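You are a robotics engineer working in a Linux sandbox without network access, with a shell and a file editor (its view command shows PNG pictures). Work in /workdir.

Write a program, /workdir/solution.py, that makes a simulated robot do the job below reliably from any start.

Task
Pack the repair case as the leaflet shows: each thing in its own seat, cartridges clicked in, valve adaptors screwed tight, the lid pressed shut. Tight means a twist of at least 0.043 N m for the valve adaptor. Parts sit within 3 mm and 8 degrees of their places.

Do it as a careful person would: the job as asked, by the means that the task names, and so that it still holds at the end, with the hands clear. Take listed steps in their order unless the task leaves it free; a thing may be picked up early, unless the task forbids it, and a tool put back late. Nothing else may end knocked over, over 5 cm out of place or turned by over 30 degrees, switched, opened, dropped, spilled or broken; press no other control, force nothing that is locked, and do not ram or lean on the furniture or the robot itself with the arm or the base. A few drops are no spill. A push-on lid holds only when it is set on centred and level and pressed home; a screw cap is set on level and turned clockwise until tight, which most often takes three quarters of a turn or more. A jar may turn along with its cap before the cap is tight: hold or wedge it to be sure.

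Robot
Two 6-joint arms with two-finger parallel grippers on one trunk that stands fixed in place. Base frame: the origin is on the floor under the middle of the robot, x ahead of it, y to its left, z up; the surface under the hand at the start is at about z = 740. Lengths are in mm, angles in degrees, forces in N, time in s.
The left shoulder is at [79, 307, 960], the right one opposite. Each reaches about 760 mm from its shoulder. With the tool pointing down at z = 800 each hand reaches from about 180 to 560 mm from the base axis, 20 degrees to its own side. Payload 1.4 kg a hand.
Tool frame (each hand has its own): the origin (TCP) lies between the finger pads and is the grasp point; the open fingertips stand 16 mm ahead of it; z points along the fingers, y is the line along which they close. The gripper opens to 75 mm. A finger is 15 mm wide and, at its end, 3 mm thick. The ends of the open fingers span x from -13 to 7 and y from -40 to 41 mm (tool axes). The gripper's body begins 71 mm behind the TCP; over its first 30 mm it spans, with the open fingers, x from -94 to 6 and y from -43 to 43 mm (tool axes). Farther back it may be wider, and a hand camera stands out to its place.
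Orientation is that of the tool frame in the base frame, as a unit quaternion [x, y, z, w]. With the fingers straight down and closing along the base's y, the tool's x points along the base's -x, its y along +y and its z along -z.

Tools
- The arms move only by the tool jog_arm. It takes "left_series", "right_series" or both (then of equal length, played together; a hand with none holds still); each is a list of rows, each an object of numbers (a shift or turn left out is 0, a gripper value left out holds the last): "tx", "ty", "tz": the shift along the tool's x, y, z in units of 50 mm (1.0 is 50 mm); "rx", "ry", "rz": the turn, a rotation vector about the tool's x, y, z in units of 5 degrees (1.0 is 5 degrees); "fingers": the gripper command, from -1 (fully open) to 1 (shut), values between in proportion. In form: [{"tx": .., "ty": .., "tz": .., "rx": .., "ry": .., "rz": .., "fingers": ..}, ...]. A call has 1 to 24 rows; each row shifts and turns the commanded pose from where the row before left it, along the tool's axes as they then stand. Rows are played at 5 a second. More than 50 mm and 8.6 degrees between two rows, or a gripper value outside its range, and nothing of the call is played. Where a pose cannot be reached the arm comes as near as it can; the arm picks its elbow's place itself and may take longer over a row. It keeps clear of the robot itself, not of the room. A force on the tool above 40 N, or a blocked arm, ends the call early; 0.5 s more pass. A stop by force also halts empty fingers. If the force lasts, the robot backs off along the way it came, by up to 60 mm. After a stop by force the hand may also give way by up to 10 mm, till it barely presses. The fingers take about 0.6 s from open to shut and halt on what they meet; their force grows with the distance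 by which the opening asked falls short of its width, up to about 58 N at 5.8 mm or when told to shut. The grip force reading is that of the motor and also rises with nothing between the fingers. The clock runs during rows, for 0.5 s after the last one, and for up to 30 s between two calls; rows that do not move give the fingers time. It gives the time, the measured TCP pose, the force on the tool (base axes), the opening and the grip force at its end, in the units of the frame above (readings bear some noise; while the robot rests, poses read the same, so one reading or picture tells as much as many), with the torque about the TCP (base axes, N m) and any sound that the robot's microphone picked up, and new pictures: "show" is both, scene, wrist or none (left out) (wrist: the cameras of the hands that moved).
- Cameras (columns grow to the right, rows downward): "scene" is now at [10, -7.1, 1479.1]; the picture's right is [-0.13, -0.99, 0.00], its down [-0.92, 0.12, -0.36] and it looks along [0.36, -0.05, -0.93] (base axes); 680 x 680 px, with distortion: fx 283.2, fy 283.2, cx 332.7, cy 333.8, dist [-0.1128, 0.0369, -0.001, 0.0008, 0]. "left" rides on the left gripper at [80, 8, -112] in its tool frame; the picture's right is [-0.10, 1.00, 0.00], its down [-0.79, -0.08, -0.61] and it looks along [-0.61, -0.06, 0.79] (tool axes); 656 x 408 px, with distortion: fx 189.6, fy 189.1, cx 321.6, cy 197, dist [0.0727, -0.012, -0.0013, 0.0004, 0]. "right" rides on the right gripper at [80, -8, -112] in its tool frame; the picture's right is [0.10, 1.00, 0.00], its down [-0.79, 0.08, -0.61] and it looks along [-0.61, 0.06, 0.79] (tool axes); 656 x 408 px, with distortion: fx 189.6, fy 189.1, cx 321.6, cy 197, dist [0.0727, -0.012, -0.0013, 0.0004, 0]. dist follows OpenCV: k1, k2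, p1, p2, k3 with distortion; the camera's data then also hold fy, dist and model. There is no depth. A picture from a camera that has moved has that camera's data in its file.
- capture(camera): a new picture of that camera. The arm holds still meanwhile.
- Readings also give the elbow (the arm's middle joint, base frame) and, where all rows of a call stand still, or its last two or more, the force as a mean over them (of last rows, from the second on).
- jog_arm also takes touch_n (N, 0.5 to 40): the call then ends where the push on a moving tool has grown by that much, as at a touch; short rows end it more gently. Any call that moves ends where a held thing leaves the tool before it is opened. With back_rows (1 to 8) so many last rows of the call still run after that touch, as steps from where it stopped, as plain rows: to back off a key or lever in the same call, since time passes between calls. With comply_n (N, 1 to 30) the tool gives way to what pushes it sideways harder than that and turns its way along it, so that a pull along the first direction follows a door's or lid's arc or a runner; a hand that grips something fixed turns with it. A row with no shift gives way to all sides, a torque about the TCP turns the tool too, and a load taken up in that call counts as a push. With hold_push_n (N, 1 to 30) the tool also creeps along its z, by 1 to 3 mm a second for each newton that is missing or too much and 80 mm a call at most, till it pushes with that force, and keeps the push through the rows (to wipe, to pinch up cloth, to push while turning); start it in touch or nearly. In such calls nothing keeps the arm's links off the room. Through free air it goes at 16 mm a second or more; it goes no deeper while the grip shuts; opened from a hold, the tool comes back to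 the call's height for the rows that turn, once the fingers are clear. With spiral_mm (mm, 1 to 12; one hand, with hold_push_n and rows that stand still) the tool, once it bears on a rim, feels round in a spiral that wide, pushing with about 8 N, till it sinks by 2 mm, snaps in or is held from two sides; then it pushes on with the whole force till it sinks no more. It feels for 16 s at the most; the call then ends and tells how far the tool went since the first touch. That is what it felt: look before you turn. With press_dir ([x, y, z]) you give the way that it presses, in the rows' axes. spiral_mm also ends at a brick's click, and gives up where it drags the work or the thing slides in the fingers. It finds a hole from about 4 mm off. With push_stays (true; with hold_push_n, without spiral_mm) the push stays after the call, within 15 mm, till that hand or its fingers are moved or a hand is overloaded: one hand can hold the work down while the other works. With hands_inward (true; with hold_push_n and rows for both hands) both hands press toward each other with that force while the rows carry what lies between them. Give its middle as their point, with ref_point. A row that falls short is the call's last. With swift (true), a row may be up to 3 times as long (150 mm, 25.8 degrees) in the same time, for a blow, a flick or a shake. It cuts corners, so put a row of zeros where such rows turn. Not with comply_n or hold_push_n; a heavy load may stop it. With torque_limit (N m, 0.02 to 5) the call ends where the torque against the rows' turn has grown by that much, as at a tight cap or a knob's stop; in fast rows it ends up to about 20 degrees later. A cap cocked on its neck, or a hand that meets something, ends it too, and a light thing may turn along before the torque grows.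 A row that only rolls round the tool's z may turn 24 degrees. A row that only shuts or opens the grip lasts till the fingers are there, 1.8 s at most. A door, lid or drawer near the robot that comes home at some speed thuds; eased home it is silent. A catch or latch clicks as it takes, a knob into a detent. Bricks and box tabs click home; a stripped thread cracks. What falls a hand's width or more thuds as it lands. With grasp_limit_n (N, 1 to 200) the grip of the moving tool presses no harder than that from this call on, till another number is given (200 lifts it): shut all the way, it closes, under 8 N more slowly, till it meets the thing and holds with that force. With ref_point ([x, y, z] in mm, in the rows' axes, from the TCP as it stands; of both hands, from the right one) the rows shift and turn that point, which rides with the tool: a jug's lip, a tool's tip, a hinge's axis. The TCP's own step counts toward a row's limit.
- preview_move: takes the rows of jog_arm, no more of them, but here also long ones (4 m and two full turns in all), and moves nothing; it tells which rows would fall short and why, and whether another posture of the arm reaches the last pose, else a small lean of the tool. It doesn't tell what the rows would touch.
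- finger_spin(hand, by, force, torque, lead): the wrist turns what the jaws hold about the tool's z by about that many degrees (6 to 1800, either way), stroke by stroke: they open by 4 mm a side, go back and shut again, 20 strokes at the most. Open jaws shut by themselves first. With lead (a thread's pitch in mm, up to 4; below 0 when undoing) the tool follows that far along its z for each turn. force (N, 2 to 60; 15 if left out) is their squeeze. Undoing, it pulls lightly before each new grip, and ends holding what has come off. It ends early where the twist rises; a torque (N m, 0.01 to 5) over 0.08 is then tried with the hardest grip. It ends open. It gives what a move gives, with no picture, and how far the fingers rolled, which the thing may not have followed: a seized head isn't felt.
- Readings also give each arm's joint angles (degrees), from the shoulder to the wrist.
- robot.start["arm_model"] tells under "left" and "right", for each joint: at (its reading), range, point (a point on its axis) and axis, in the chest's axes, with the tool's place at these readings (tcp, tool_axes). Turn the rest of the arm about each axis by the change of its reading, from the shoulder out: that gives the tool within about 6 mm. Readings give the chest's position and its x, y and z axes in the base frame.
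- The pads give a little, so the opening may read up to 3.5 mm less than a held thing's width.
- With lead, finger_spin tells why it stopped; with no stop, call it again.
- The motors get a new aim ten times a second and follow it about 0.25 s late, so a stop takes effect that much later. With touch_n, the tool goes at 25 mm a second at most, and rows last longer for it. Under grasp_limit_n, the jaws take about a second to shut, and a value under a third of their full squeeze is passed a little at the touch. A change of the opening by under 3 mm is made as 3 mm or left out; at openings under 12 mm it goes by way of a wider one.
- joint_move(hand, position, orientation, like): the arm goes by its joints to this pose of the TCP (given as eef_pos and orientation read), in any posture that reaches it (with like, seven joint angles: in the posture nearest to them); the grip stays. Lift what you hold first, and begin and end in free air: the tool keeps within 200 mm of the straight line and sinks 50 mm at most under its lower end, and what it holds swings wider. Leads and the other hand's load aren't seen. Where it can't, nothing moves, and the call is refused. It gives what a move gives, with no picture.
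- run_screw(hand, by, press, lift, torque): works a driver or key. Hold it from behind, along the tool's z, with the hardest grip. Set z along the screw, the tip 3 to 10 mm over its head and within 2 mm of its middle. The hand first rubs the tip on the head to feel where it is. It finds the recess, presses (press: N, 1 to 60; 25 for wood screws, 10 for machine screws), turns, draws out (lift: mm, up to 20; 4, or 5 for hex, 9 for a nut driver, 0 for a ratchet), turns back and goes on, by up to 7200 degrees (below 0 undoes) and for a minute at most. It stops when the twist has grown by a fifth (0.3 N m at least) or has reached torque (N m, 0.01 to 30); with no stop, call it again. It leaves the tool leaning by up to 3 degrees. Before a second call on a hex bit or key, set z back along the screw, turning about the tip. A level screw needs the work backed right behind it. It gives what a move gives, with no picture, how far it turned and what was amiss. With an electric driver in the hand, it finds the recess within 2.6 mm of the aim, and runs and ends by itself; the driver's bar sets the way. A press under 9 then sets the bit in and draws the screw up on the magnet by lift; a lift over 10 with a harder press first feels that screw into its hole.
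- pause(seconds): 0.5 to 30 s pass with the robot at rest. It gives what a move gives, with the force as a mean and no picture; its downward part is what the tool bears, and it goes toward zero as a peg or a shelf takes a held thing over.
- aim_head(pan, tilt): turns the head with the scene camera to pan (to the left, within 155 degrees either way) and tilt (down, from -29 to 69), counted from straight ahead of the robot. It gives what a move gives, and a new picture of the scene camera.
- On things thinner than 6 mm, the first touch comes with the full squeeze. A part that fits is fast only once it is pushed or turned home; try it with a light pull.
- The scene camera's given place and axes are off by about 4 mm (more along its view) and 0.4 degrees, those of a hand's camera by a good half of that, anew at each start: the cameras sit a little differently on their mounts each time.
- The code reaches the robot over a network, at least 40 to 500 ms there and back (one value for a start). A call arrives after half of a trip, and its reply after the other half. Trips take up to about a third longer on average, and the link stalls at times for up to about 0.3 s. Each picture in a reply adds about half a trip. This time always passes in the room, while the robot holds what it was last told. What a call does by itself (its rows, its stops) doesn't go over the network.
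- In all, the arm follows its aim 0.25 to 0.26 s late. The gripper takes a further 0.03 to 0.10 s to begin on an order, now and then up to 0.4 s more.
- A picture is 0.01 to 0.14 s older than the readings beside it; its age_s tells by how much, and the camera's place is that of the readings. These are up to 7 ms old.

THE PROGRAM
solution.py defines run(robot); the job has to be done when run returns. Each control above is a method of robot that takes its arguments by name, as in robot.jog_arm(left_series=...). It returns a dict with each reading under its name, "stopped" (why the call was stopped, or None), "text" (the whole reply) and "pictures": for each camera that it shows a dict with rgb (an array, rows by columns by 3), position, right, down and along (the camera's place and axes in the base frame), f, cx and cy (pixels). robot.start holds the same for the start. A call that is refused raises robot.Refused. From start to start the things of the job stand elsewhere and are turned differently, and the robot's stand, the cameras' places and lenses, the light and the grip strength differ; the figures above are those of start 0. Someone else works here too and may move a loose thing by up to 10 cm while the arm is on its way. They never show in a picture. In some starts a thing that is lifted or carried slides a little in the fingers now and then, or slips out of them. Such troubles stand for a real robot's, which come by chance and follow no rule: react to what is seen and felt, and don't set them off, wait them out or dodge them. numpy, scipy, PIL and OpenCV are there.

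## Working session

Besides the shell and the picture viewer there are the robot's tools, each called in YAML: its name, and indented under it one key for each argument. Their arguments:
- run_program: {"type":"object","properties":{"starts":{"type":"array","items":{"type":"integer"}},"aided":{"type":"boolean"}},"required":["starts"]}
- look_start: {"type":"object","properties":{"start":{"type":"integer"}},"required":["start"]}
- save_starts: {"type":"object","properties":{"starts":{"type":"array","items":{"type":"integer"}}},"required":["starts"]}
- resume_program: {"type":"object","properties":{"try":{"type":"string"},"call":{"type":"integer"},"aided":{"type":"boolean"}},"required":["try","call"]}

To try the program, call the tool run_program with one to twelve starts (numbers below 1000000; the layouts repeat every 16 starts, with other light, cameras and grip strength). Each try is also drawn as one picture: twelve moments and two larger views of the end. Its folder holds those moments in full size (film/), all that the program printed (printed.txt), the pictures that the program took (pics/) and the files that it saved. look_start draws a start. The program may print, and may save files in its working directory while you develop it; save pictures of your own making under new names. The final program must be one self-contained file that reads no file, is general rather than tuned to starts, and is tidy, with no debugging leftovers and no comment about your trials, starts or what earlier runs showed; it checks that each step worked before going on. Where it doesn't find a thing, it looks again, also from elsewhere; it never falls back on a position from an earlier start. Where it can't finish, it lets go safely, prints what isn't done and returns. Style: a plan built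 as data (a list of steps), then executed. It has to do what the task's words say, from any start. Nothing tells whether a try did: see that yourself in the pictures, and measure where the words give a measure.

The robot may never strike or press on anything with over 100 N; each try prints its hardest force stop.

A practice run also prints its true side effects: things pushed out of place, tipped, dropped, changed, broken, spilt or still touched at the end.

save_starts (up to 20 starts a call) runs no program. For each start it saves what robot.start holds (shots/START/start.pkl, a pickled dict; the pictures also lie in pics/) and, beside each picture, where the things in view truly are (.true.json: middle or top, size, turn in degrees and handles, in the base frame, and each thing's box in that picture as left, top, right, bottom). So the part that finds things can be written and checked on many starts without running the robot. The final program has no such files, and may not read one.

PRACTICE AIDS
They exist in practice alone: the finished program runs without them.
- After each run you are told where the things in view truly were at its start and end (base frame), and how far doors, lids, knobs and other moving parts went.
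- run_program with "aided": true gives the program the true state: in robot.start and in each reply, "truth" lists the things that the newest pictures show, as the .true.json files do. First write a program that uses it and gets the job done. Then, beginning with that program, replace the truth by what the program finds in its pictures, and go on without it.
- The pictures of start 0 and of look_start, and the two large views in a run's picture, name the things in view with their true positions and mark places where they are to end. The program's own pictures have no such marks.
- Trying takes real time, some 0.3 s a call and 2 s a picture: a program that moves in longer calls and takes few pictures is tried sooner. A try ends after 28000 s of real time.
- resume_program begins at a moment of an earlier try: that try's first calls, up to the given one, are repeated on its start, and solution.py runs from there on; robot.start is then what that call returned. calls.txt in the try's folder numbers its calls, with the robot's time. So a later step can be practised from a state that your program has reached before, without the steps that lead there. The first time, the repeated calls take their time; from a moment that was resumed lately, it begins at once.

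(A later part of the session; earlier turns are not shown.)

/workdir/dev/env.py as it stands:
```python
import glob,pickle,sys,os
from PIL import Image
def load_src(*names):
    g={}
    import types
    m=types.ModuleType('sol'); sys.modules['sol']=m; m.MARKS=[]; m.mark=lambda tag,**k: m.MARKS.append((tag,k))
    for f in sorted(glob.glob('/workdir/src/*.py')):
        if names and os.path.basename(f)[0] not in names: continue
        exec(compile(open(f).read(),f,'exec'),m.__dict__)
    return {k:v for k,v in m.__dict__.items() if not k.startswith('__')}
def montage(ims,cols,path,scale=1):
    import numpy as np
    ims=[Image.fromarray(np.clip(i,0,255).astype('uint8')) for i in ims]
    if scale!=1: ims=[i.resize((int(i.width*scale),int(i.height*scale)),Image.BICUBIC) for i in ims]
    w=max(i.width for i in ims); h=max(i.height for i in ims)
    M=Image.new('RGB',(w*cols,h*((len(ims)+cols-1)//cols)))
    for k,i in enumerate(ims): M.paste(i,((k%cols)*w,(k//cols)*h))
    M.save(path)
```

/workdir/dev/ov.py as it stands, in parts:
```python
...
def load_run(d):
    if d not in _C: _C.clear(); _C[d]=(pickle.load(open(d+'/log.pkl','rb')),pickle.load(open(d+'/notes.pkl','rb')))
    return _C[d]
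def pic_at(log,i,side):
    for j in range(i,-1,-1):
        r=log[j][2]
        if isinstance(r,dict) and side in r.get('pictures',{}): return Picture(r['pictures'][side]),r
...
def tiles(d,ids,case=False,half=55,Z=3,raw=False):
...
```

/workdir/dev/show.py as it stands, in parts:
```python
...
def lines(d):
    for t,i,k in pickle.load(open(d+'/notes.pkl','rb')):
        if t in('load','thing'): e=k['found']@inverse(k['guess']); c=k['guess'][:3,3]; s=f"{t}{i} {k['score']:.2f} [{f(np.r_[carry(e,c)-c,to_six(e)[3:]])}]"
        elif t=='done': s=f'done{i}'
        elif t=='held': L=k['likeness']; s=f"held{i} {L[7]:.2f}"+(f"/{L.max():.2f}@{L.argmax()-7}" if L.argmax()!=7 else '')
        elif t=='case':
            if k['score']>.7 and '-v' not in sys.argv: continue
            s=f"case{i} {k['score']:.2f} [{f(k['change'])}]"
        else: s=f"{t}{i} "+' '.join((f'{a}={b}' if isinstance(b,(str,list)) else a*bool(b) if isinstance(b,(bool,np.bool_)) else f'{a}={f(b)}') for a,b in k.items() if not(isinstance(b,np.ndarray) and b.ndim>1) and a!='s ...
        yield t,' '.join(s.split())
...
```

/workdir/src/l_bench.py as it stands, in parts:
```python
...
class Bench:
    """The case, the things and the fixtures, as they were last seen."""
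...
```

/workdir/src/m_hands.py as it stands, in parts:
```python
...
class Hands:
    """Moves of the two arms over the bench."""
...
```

```bash
cd /workdir/dev && for s in 10 7 3 13; do echo "== $s"; python3 show.py ../runs/018_start$s | cut -c1-2300; done
```

```text
== 10
find7 kind=yellow lever likeness=1.0 place=269 287 746 | find7 kind=cartridge likeness=.9 place=219 -540 751 | find7 kind=cartridge likeness=1.0 place=261 -396 751 | find7 kind=blue lever likeness=1.0 place=432 335 746 | find7 kind=brake pad likeness=1.0 place=337 183 748 | find7 kind=glue pot likeness=1.0 place=508 239 756 | find7 kind=lid likeness=1.0 place=452 -397 790 | find7 kind=green lever likeness=.9 place=533 342 746 | find7 kind=valve adaptor likeness=1.0 place=234 -65 747 | find7 kind=inflator head likeness=1.0 place=325 126 755 | find7 kind=patch tin likeness=.9 place=367 365 748 | find7 kind=valve adaptor likeness=.9 place=264 -301 747 | find7 kind=lamp cell likeness=.9 place=460 139 755 | find7 kind=lamp cell likeness=1.0 place=662 307 755 | find7 kind=chalk likeness=.9 place=348 425 755 | find7 kind=spoke key likeness=.9 place=499 80 746 | play15 play=.0 .0 .0 .0 .1 .7 | play39 play=1.9 .0 .0 .0 .2 .0 | 
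begin54 kind=seek missing=['rim tape', 'brake pad'] | find59 kind=brake pad likeness=1.0 place=177 287 748 | seek59 side=left finds=[('brake pad', np.float32(0.96), [177.0, 287.0, 748.0])] | find62 kind=rim tape likeness=.9 place=197 383 748 | seek62 side=left finds=[('brake pad', np.float32(0.96), [177.0, 287.0, 748.0]), ('rim tape', np.float32(0.93), [197.0, 383.0, 748.0])] | things62 missing=[] | 
begin62 kind=valve adaptor | plan62 cost=22 side=right tilt=30 | find67 kind=valve adaptor likeness=1.0 place=227 -68 747 | thing67 0.79 [-6.7 -2.6 -7.5 -.0 -.0 -1.2] | touch70 rise=-4.0 side=right elbow=106 lean=31 | thing71 0.72 [-1.1 1.6 -9.9 -.0 -.0 .2] | shut77 opening=13.9 off=-2.1 -2.4 tips=-.1 | plan84 cost=1.6 side=right direct tilt=.0 | find87 kind=valve adaptor likeness=.9 place=254 -307 750 | thing87 0.78 [2.0 .4 -3.0 .0 .0 .0] | touch90 rise=-17.6 side=right elbow=127 lean=.7 finely | thing91 0.81 [8.5 3.1 -18.5 .0 -.0 .0] | shut94 opening=.0 off=.4 -.5 tips=3.1 | trouble95 why=the fingers missed the valve adaptor | 
begin95 kind=valve adaptor | plan95 cost=29 side=right tilt=23 | find98 kind=valve adaptor likeness=.9 place=255 -307 747 | thing98 0.75 [-8.2 -3.9 -16.7 -.0 .0 -.4] | touch102 rise=4.6 side=right elbow=125 lean=26 | thing103 0.74 [.8 1.7 -16.2 .0 -.0 .9] | shut109 opening=.0 off=-3.6 .5 tips=1.4 | trouble110 why=the fingers missed the valve adaptor | 
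begin110 kind=lid | lidview113 side=right kind=lid score=1.0 | lidview115 side=right kind=lid score=1.0 | lidview119 side=right kind=lid score=1.0 | lidview122 side=right kind=lid score=1.0 | lidview124 side=right kind=lid score=1.0 | plan124 cost=1.4 side=right direct tilt=.0 | thing128 0.30 [-30 6.8 -12.7 -.0 -.0 -5.0] | trouble128 why=the lid is not where it was | 
== 7
find7 kind=yellow lever likeness=1.0 place=361 374 746 | find7 kind=rim tape likeness=.9 place=284 383 748 | find7 kind=blue lever likeness=1.0 place=471 352 746 | find7 kind=brake pad likeness=.9 place=219 298 748 | find7 kind=lid likeness=1.0 place=424 -359 790 | find7 kind=brake pad likeness=1.0 place=237 507 748 | find7 kind=green lever likeness=.9 place=419 528 746 | find7 kind=inflator head likeness=1.0 place=420 268 755 | find7 kind=valve adaptor likeness=1.0 place=277 -199 747 | find7 kind=patch tin likeness=.9 place=469 151 748 | find7 kind=valve adaptor likeness=.9 place=420 -116 747 | find7 kind=lamp cell likeness=.9 place=552 363 755 | find7 kind=spoke key likeness=.9 place=479 224 746 | play15 play=1.2 .0 .0 .4 1.2 .4 | play41 play=1.6 .0 .0 .4 2.0 .0 | 
begin55 kind=seek missing=['cartridge', 'cartridge', 'lamp cell', 'chalk', 'glue pot'] | seek60 side=left finds=[] | find63 kind=lamp cell likeness=.9 place=172 479 755 | find63 kind=cartridge likeness=.8 place=203 300 751 | find63 kind=glue pot likeness=.8 place=369 330 756 | seek63 side=left finds=[('lamp cell', np.float32(0.93), [172.0, 479.0, 755.0]), ('cartridge', np.float32(0.76), [203.0, 300.0, 751.0]), ('glue pot', np.float32(0.8), [369.0, 330.0, 756.0])] | find67 kind=cartridge likeness=.9 place=197 -267 751 | find67 kind=cartridge likeness=.9 place=177 -482 751 | find67 kind=glue pot likeness=.9 place=271 -201 750 | seek67 side=right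 finds=[('lamp cell', np.float32(0.93), [172.0, 479.0, 755.0]), ('cartridge', np.float32(0.76), [203.0, 300.0, 751.0]), ('glue pot', np.float32(0.8), [369.0, 330.0, 756.0]), ('cartridge', np.float32(0.94), [197.0, -267.0, 751.0]), ('cartridge', np.float32(0.91), [177.0, -482.0, 751.0]), ('glue pot', np.float32(0.87), [271.0, -201.0, 750.0])] | find70 kind=glue pot likeness=.9 place=271 -196 750 | seek70 side=right finds=[('lamp cell', np.float32(0.93), [172.0, 479.0, 755.0]), ('cartridge', np.float32(0.76), [203.0, 300.0, 751.0]), ('glue pot', np.float32(0.8), [369.0, 330.0, 756.0]), ('cartridge', np.float32(0.94), [197.0, -267.0, 751.0]), ('cartridge', np.float32(0.91), [177.0, -482.0, 751.0]), ('glue pot', np.float32(0.87), [271.0, -201.0, 750.0]), ('glue pot', np.float32(0.86), [271.0, -196.0, 750.0])] | find73 kind=glue pot likeness=.8 place=261 -201 756 | find73 kind=chalk likeness=.8 place=580 -255 746 | seek73 side=right finds=[('lamp cell', np.float32(0.93), [172.0, 479.0, 755.0]), ('cartridge', np.float32(0.76), [203.0, 300.0, 751.0]), ('glue pot', np.float32(0.8), [369.0, 330.0, 756.0]), ('cartridge', np.float32(0.94), [197.0, -267.0, 751.0]), ('cartridge', np.float32(0.91), [177.0, -482.0, 751.0]), ('glue pot', np.float32(0.87), [271.0, -201.0, 750.0]), ('glue pot', np.float32(0.86), [271.0, -196.0, 750.0]), ('glue pot', np.float32(0.77), [261.0, -201.0, 756.0]), ('chalk', np.float32(0.83), [580.0, -255.0, 746.0])] | find76 kind=chalk likeness=.9 place=297 -363 746 | seek76 side=right finds=[('lamp cell', np.float32(0.93), [172.0, 479.0, 755.0]), ('cartridge', np.float32(0.76), [203.0, 300.0, 751.0]), ('glue po
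begin83 kind=valve adaptor | plan83 cost=20 side=right tilt=38 | find88 kind=valve adaptor likeness=.9 place=268 -190 747 | thing88 0.70 [-9.3 4.6 -1.1 -.0 -.0 -4.3] | touch91 rise=-2.4 side=right elbow=155 lean=38 | thing92 0.70 [-1.3 5.6 -3.1 -.0 -.0 .9] | shut98 opening=13.6 off=-2.8 .7 tips=.6 | plan105 cost=1.6 side=right direct tilt=.0 | find108 kind=valve adaptor likeness=.9 place=293 -276 750 | thing108 0.80 [3.6 5.4 .9 .0 .0 -.0] | touch112 rise=4.3 side=right elbow=143 lean=1.6 finely | thing113 0.71 [-.7 -.2 -.3 -.0 .0 .0] | shut115 opening=13.6 off=-1.3 .4 tips=2.4 | load118 0.51 [.2 .2 -.1 2.0 .6 -.0] | held121 0.52 | over121 gap=12.0 change=.0 2.0 .0 -1.1 -.4 .0 lean=.5 | held125 0.51 | over125 gap=12.2 change=.0 2.0 .0 -.4 -.3 .0 lean=.5 | sunk130 gap=-4.9 joints=38 41 99 41 88 65 off=.2 .7 -4.9 -.2 -.2 .1 | held130 0.36/0.42@1 | spun132 side=right kind=valve adaptor score=1.0 off=-1.1 -1.5 -3.6 -.9 -3.0 -51 opening=13.6 | spun134 side=right kind=valve adaptor score=1.0 off=-2.3 -3.0 1.5 -1.2 -3.3 -51 opening=13.3 | spun136 side=right kind=valve adaptor score=1.0 off=-2.9 -4.4 4.1 -1.7 -3.4 -51 opening=6.7 | case138 0.66 [3.6 2.1 12.0 6.6 -4.8 .8] | done138 | 
begin138 kind=valve adaptor | plan138 cost=18.8 side=left tilt=30 | find145 kind=valve adaptor likeness=.9 place=417 -116 747 | thing145 0.81 [-3.9 .8 -5.2 .0 -.0 -6.1] | touch148 rise=-9.4 side=left elbow=35 lean=30 | thing149 0.73 [1.6 -2.1 -14.7 .0 -.0 -.1] | shut159 opening=13.6 off=1.5 1.5 tips=-3.9 | plan167 cost=1.4 side=right direct tilt=.0 | find173 kind=valve adaptor likeness=1.0 place=413 -139 750 | thing173 0.78 [4.1 -1.1 -3.5 .0 -.0 .0] | touch176 rise=1.4 side=right elbow=88 lean=.2 finely | thing177 0.75 [-1.0 1.5 1.1 .0 -.0 .0] | shut182 opening=13.6 off=-.8 -.2 tips=3.8 | load185 0.59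 [.5 -.2 -.0 -.1 -2.3 .0] | held188 0.59 | over188 gap=21 change=.0 3.9 .0 -1.6 1.5 .0 lean=8.2 rough | held191 0.52 | over191 gap=8.8 change=.0 1.5 .0 -.2 -.3 .0 lean=.3 | sunk194 gap=-4.3 joints=55 36 107 38 92 -68 off=-.5 -.2 -4.2 .1 .1 .1 | held194 0.42 | spun196 side=right kind=valve adaptor score=1.0 off=.5 -1.5 -2.0 5.9 -1.0 162 opening=74 | spun198 side=right kind=valve adaptor score=1.0 off=1.9 1.5 -6.9 4.8 -3.6 161 opening=75 | spun200 side=right kind=valve adaptor score=1.0 off=-1.8 1.5 -14.3 5.6 -5.2 161 opening=13.9 | done202 | 
begin202 kind=lid | lidview207 side=right kind=lid score=1.0 | lidview210 side=right kind=lid score=1.0 | lidview214 side=right kind=lid score=1.0 | lidview216 side=right kind=lid score=1.0 | lidview219 side=right kind=lid score=1.0 | plan219 cost=2.4 side=right direct tilt=.0 | thing222 0.37 [35 -42 -7.2 .0 -.0 -13.1] | trouble222 why=the lid is not where it was | 
== 3
find7 kind=yellow lever likeness=1.0 place=637 215 746 | find7 kind=cartridge likeness=.9 place=294 -252 751 | find7 kind=cartridge likeness=.9 place=237 -43 751 | find7 kind=rim tape likeness=1.0 place=362 206 748 | find7 kind=brake pad likeness=1.0 place=242 67 748 | find7 kind=brake pad likeness=1.0 place=417 286 748 | find7 kind=glue pot likeness=1.0 place=367 280 756 | find7 kind=lid likeness=1.0 place=475 -472 790 | find7 kind=blue lever likeness=.9 place=240 220 746 | find7 kind=green lever likeness=1.0 place=581 372 746 | find7 kind=valve adaptor likeness=1.0 place=238 -507 747 | find7 kind=valve adaptor likeness=.9 place=226 -345 747 | find7 kind=inflator head likeness=1.0 place=508 186 755 | find7 kind=lamp cell likeness=1.0 place=259 295 755 | find7 kind=lamp cell likeness=1.0 place=443 206 755 | find7 kind=chalk likeness=.9 place=233 -152 755 | find7 kind=spoke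 key likeness=.9 place=503 261 746 | play15 play=.9 .0 .0 .0 1.2 .8 | play38 play=.1 .0 .0 .0 1.3 .8 | 
begin52 kind=seek missing=['patch tin'] | seek57 side=left finds=[] | seek60 side=left finds=[] | seek64 side=right finds=[] | seek67 side=right finds=[] | seek70 side=right finds=[] | seek73 side=right finds=[] | seek77 side=left finds=[] | seek80 side=left finds=[] | things80 missing=['patch tin'] | 
begin80 kind=valve adaptor | plan80 cost=22 side=right tilt=30 | find85 kind=valve adaptor likeness=1.0 place=234 -346 747 | thing85 0.76 [8.2 -.8 -6.0 .0 -.0 -2.3] | touch88 rise=-2.2 side=right elbow=134 lean=30 | thing89 0.68 [-.6 .1 -9.0 .0 -.0 -1.4] | shut94 opening=14.0 off=-4.8 5.6 tips=2.5 | plan102 cost=1.5 side=left direct tilt=.0 | find108 kind=valve adaptor likeness=1.0 place=334 84 750 | thing108 0.75 [-4.1 -2.8 -4.7 -.0 .0 -.0] | touch111 rise=2.0 side=left elbow=108 lean=.3 finely | thing112 0.67 [-.8 -1.0 -.2 -.0 -.0 -.0] | shut117 opening=13.3 off=-.4 .3 tips=2.4 | load120 0.37 [.3 -.5 -.1 -2.3 .6 -.0] | held122 0.82 | over122 gap=13.9 change=.0 2.0 .0 .8 1.9 .0 lean=.5 | held124 0.82 | over124 gap=14.5 change=.0 2.0 .0 -.4 -.3 .0 lean=.6 | sunk132 gap=-4.7 joints=35 53 78 51 92 -78 off=-.6 .2 -4.6 .8 .1 .2 | held132 0.58 | spun134 side=left kind=valve adaptor score=1.0 off=.5 1.8 -13.7 1.7 2.9 -37 opening=14.0 | spun136 side=left kind=valve adaptor score=1.0 off=2.7 3.9 -14.7 2.5 3.5 -37 opening=14.4 | spun138 side=left kind=valve adaptor score=1.0 off=2.1 3.6 -13.5 2.8 3.9 -37 opening=14.4 | done140 | 
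begin140 kind=valve adaptor | plan140 cost=29 side=right tilt=.0 | find147 kind=valve adaptor likeness=1.0 place=246 -508 747 | thing147 0.81 [7.1 -1.1 -3.4 -.0 -.0 -3.7] | touch150 rise=-.7 side=right elbow=131 lean=.3 | thing151 0.77 [.5 .6 1.4 -.0 -.0 .8] | shut152 opening=14.0 off=-1.4 1.1 tips=.2 | plan161 cost=19.8 side=right tilt=30 | find166 kind=valve adaptor likeness=1.0 place=263 -435 747 | thing166 0.78 [-1.9 2.6 -6.7 -.0 -.0 .2] | touch169 rise=-1.7 side=right elbow=128 lean=30 | thing170 0.69 [.4 -.3 -8.3 -.0 .0 -1.5] | shut175 opening=13.7 off=-2.7 -1.1 tips=.3 | plan183 cost=1.7 side=left direct tilt=.0 | find189 kind=valve adaptor likeness=1.0 place=330 80 750 | thing189 0.75 [-2.1 -3.2 -2.5 -.0 .0 -.0] | touch192 rise=.1 side=left elbow=108 lean=.6 finely | thing193 0.66 [-.9 -.5 -.5 -.0 -.0 -.0] | shut201 opening=13.7 off=-1.2 .8 tips=2.5 | load204 0.38 [.2 -.5 -.1 -2.2 .6 -.0] | held207 0.45 | over207 gap=10.8 change=.0 1.4 .0 -.5 .0 .0 lean=1.0 | sunk210 gap=-4.8 joints=21 58 69 54 88 88 off=-.2 -.4 -4.7 -.6 .5 -1.1 | held210 0.32/0.51@1 | spun212 side=left kind=valve adaptor score=1.0 off=-3.2 2.0 -7.4 8.3 3.9 -179 opening=24 | spun214 side=left kind=valve adaptor score=1.0 off=-.7 -.8 -16.0 -2.9 -3.7 148 opening=14.0 | spun216 side=left kind=valve adaptor score=1.0 off=-.3 -.4 -15.9 -2.9 -3.8 148 opening=14.0 | done218 | 
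begin218 kind=lid | lidview225 side=right kind=lid score=1.0 | lidview227 side=right kind=lid score=1.0 | lidview230 side=right kind=lid score=1.0 | lidview232 side=right kind=lid score=1.0 | lidview234 side=right kind=lid score=1.0 | plan234 cost=3.1 side=right direct tilt=7.5 | find238 kind=lid likeness=.9 place=485 -476 790 | thing238 0.88 [13.3 -3.9 -8.2 -.0 -.0 1.4] | touch241 rise=-1.5 side=right elbow=67 lean=7.9 finely | thing242 0.85 [6.5 1.5 -7.2 -.0 -.0 .2] | shut247 opening=13.7 off=.6 .2 tips=39 | load250 0.83 [5.0 -1.9 -3.0 -.6 -1.0 -.6] | case253 0.11 [44 9.8 42 .8 -11.4 3.0] | trouble253 why=the case is not where it was | 
== 13
find7 kind=yellow lever likeness=1.0 place=328 207 746 | find7 kind=cartridge likeness=.9 place=298 -516 751 | find7 kind=cartridge likeness=.9 place=300 -404 751 | find7 kind=blue lever likeness=1.0 place=483 355 746 | find7 kind=brake pad likeness=1.0 place=392 121 748 | find7 kind=lid likeness=.9 place=464 -422 790 | find7 kind=rim tape likeness=1.0 place=534 -125 748 | find7 kind=glue pot likeness=1.0 place=289 100 756 | find7 kind=green lever likeness=1.0 place=503 239 746 | find7 kind=brake pad likeness=1.0 place=684 220 748 | find7 kind=valve adaptor likeness=1.0 place=218 -418 747 | find7 kind=inflator head likeness=1.0 place=249 -44 755 | find7 kind=valve adaptor likeness=.9 place=229 -200 747 | find7 kind=lamp cell likeness=.9 place=312 391 755 | find7 kind=patch tin likeness=.9 place=572 178 748 | find7 kind=spoke key likeness=.9 place=418 297 746 | find7 kind=lamp cell likeness=.9 place=493 78 755 | find7 kind=chalk likeness=.9 place=551 19.3 755 | play16 play=1.0 .0 .0 .6 .6 .0 | play39 play=1.1 .0 .0 .0 1.1 .0 | 
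begin52 kind=seek missing=[] | things52 missing=[] | 
begin52 kind=valve adaptor | plan52 cost=22 side=right tilt=30 | find55 kind=valve adaptor likeness=1.0 place=216 -429 747 | thing55 0.79 [-3.2 -10.9 -6.6 -.0 -.0 5.4] | touch58 rise=-1.6 side=right elbow=112 lean=31 | thing59 0.69 [.6 -.1 -7.4 -.0 -.0 .0] | shut60 opening=13.8 off=-2.5 .4 tips=.3 | plan68 cost=1.5 side=right direct tilt=.0 | find72 kind=valve adaptor likeness=.9 place=350 -303 750 | thing72 0.82 [-.1 .9 .4 .0 .0 .0] | touch75 rise=2.2 side=right elbow=122 lean=1.2 finely | thing76 0.76 [-1.2 -.6 1.1 .0 .0 .0] | shut81 opening=13.8 off=.3 .2 tips=3.7 | load84 0.65 [.2 .0 -.0 1.4 -.8 .0] | held86 0.65 | over86 gap=12.3 change=.0 2.2 .0 1.2 1.6 .0 lean=.3 | held90 0.57 | over90 gap=12.8 change=.0 2.2 .0 -.1 -.3 .0 lean=.2 | sunk92 gap=-5.1 joints=21 37 107 37 92 -71 off=.1 -.4 -5.0 -.4 .6 -.4 | held92 0.38/0.57@1 | spun94 side=right kind=valve adaptor score=1.0 off=.6 -1.1 -3.6 -1.0 -.9 -39 opening=75 | spun96 side=right kind=valve adaptor score=1.0 off=5.0 -.3 2.0 -.8 -1.2 -46 opening=75 | spun98 side=right kind=valve adaptor score=1.0 off=11.6 1.0 7.5 .3 -1.5 -48 opening=.0 | done100 | 
begin100 kind=valve adaptor | plan100 cost=19.8 side=right tilt=30 | thing105 0.40 [-41 -22 -1.3 .0 -.0 2.1] | trouble105 why=the valve adaptor is not where it was | 
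begin105 kind=lid | lidview108 side=right kind=lid score=1.0 | lidview110 side=right kind=lid score=1.0 | lidview113 side=right kind=lid score=1.0 | lidview115 side=right kind=lid score=1.0 | lidview118 side=right kind=lid score=1.0 | plan118 cost=1.4 side=right direct tilt=.0 | find122 kind=lid likeness=1.0 place=471 -432 790 | thing122 0.86 [7.5 -11.9 -7.3 -.0 .0 .3] | touch125 rise=1.8 side=right elbow=78 lean=.2 finely | thing126 0.84 [-.2 -1.6 -1.7 -.0 .0 .1] | shut128 opening=13.8 off=-.3 -.1 tips=38 | load131 0.83 [-.1 -1.7 -.6 -1.2 -.2 -.2] | case134 0.68 [-.7 3.2 1.1 .6 .3 -.2] | held134 0.15/0.26@1 | over134 gap=4.7 change=.0 1.2 .0 -2.0 1.6 -.4 lean=.3 | case141 0.65 [-1.1 .2 -.3 -.7 .1 .0] | held141 0.06/0.16@1 | case143 0.61 [.2 -.7 .0 .4 .1 .0] | sunk143 gap=-9.2 joints=37 41 91 48 91 -55 off=1.5 -.1 -7.4 .2 -.6 .1 text=[] | held143 0.13 | press145 F=6.0 off=1.5 -.1 -7.7 .2 -.6 .1 text=[] | press147 F=14.0 off=1.6 -.4 -7.8 .1 -.7 .1 text=[] | press149 F=22 off=1.6 -.4 -7.8 .1 -.6 .1 text=[] | press151 F=30 off=1.4 -.3 -7.8 .1 -.6 .2 text=[] | press153 F=37 off=2.0 -.7 -8.1 .0 -.7 .1 text=[] | case154 0.61 [.6 -.4 -.5 -.0 -.1 -.1] | pressed154 off=1.5 -.1 -7.4 .1 -.6 .2 | case156 0.67 [-.2 1.1 .5 -.4 .0 .1] | held156 0.09/0.15@2 | case158 0.61 [.4 -.5 -.0 .7 -.0 -.1] | sunk158 gap=-9.5 joints=37 41 91 48 91 -55 off=-1.8 .9 -9.1 .1 .1 .2 text=[] | held158 0.12/0.15@2 | press160 F=6.0 off=-2.5 .4 -9.5 -.0 .3 .1 text=[] | press162 F=14.0 off=-2.2 -.2 -10.8 -.1 .4 .1 text=[] | press164 F=22 off=-1.9 .2 -10.8 -.1 .4 .0 text=[] | press166 F=30 off=-1.4 .4 -12.0 -.1 .4 .1 text=['heard: snap'] | case167 0.63 [-.5 -.3 -.2 -.2 .2 .1] | pressed167 off=-.9 .7 -11.8 .1 .3 -.0 | done170 | 
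```

```bash
cd /workdir/dev
sed -i "s/^        if t in('load','thing')/        if t in('find','lidview','seek','play') and '-f' not in sys.argv: continue\n        if t in('load','thing')/" show.py
python3 - <<'E'
from ov import *
ims=[]
for s,ids in ((10,(67,71,87,91,98,103)),(13,(55,59,72,76,84,105))):
    ims+=tiles(f'../runs/018_start{s}',ids,half=32,Z=5,raw=True)[:12]
montage(ims,6,'../v/ov.png')
for s in (7,3,13):
    log,notes=load_run(f'../runs/018_start{s}'); out=[]
    for t,i,k in notes:
        if t in('sunk','spun','done'):
            r=pic_at(log,i,'right' if s!=3 else 'left')[1]; T=r['truth']; c=[x for x in T if x['name']=='repair case']
            out.append(f"{t}{i}:"+','.join(f"{x['centre'][2]:.0f}/{x['yaw']:.0f}/{x.get('tilt')}" for x in T if 'adaptor' in x['name'] and x['centre'][2]>752)+(f" c{c[0]['yaw']:.0f}" if c else '')+''.join(f" lid{x['centre']}{x['yaw']}" for x in T if 'lid' in x['name']))
    print(s,' '.join(out))
E
```

```text
7 sunk130:765/-124/0 c-88 spun132:765/-131/0 c-88 spun134:765/-132/0 c-87 spun136:765/-129/0 c-87 done138:786/-125/5 c-87 sunk194: c-88 spun196:765/16/0 c-87 spun198:765/16/0 c-87 spun200:765/14/0 c-87 done202:791/17/6 c-87
3 sunk132: c82 spun134: c82 spun136: c81 spun138: c81 done140: c81 sunk210: c82 spun212: c81 spun214: c80 spun216: c79 done218: c81
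13 sunk92: c-90 spun94: c-90 spun96: c-90 spun98: c-90 done100: c-90 sunk143: c-90 sunk158: c-90 done170: c-90
```

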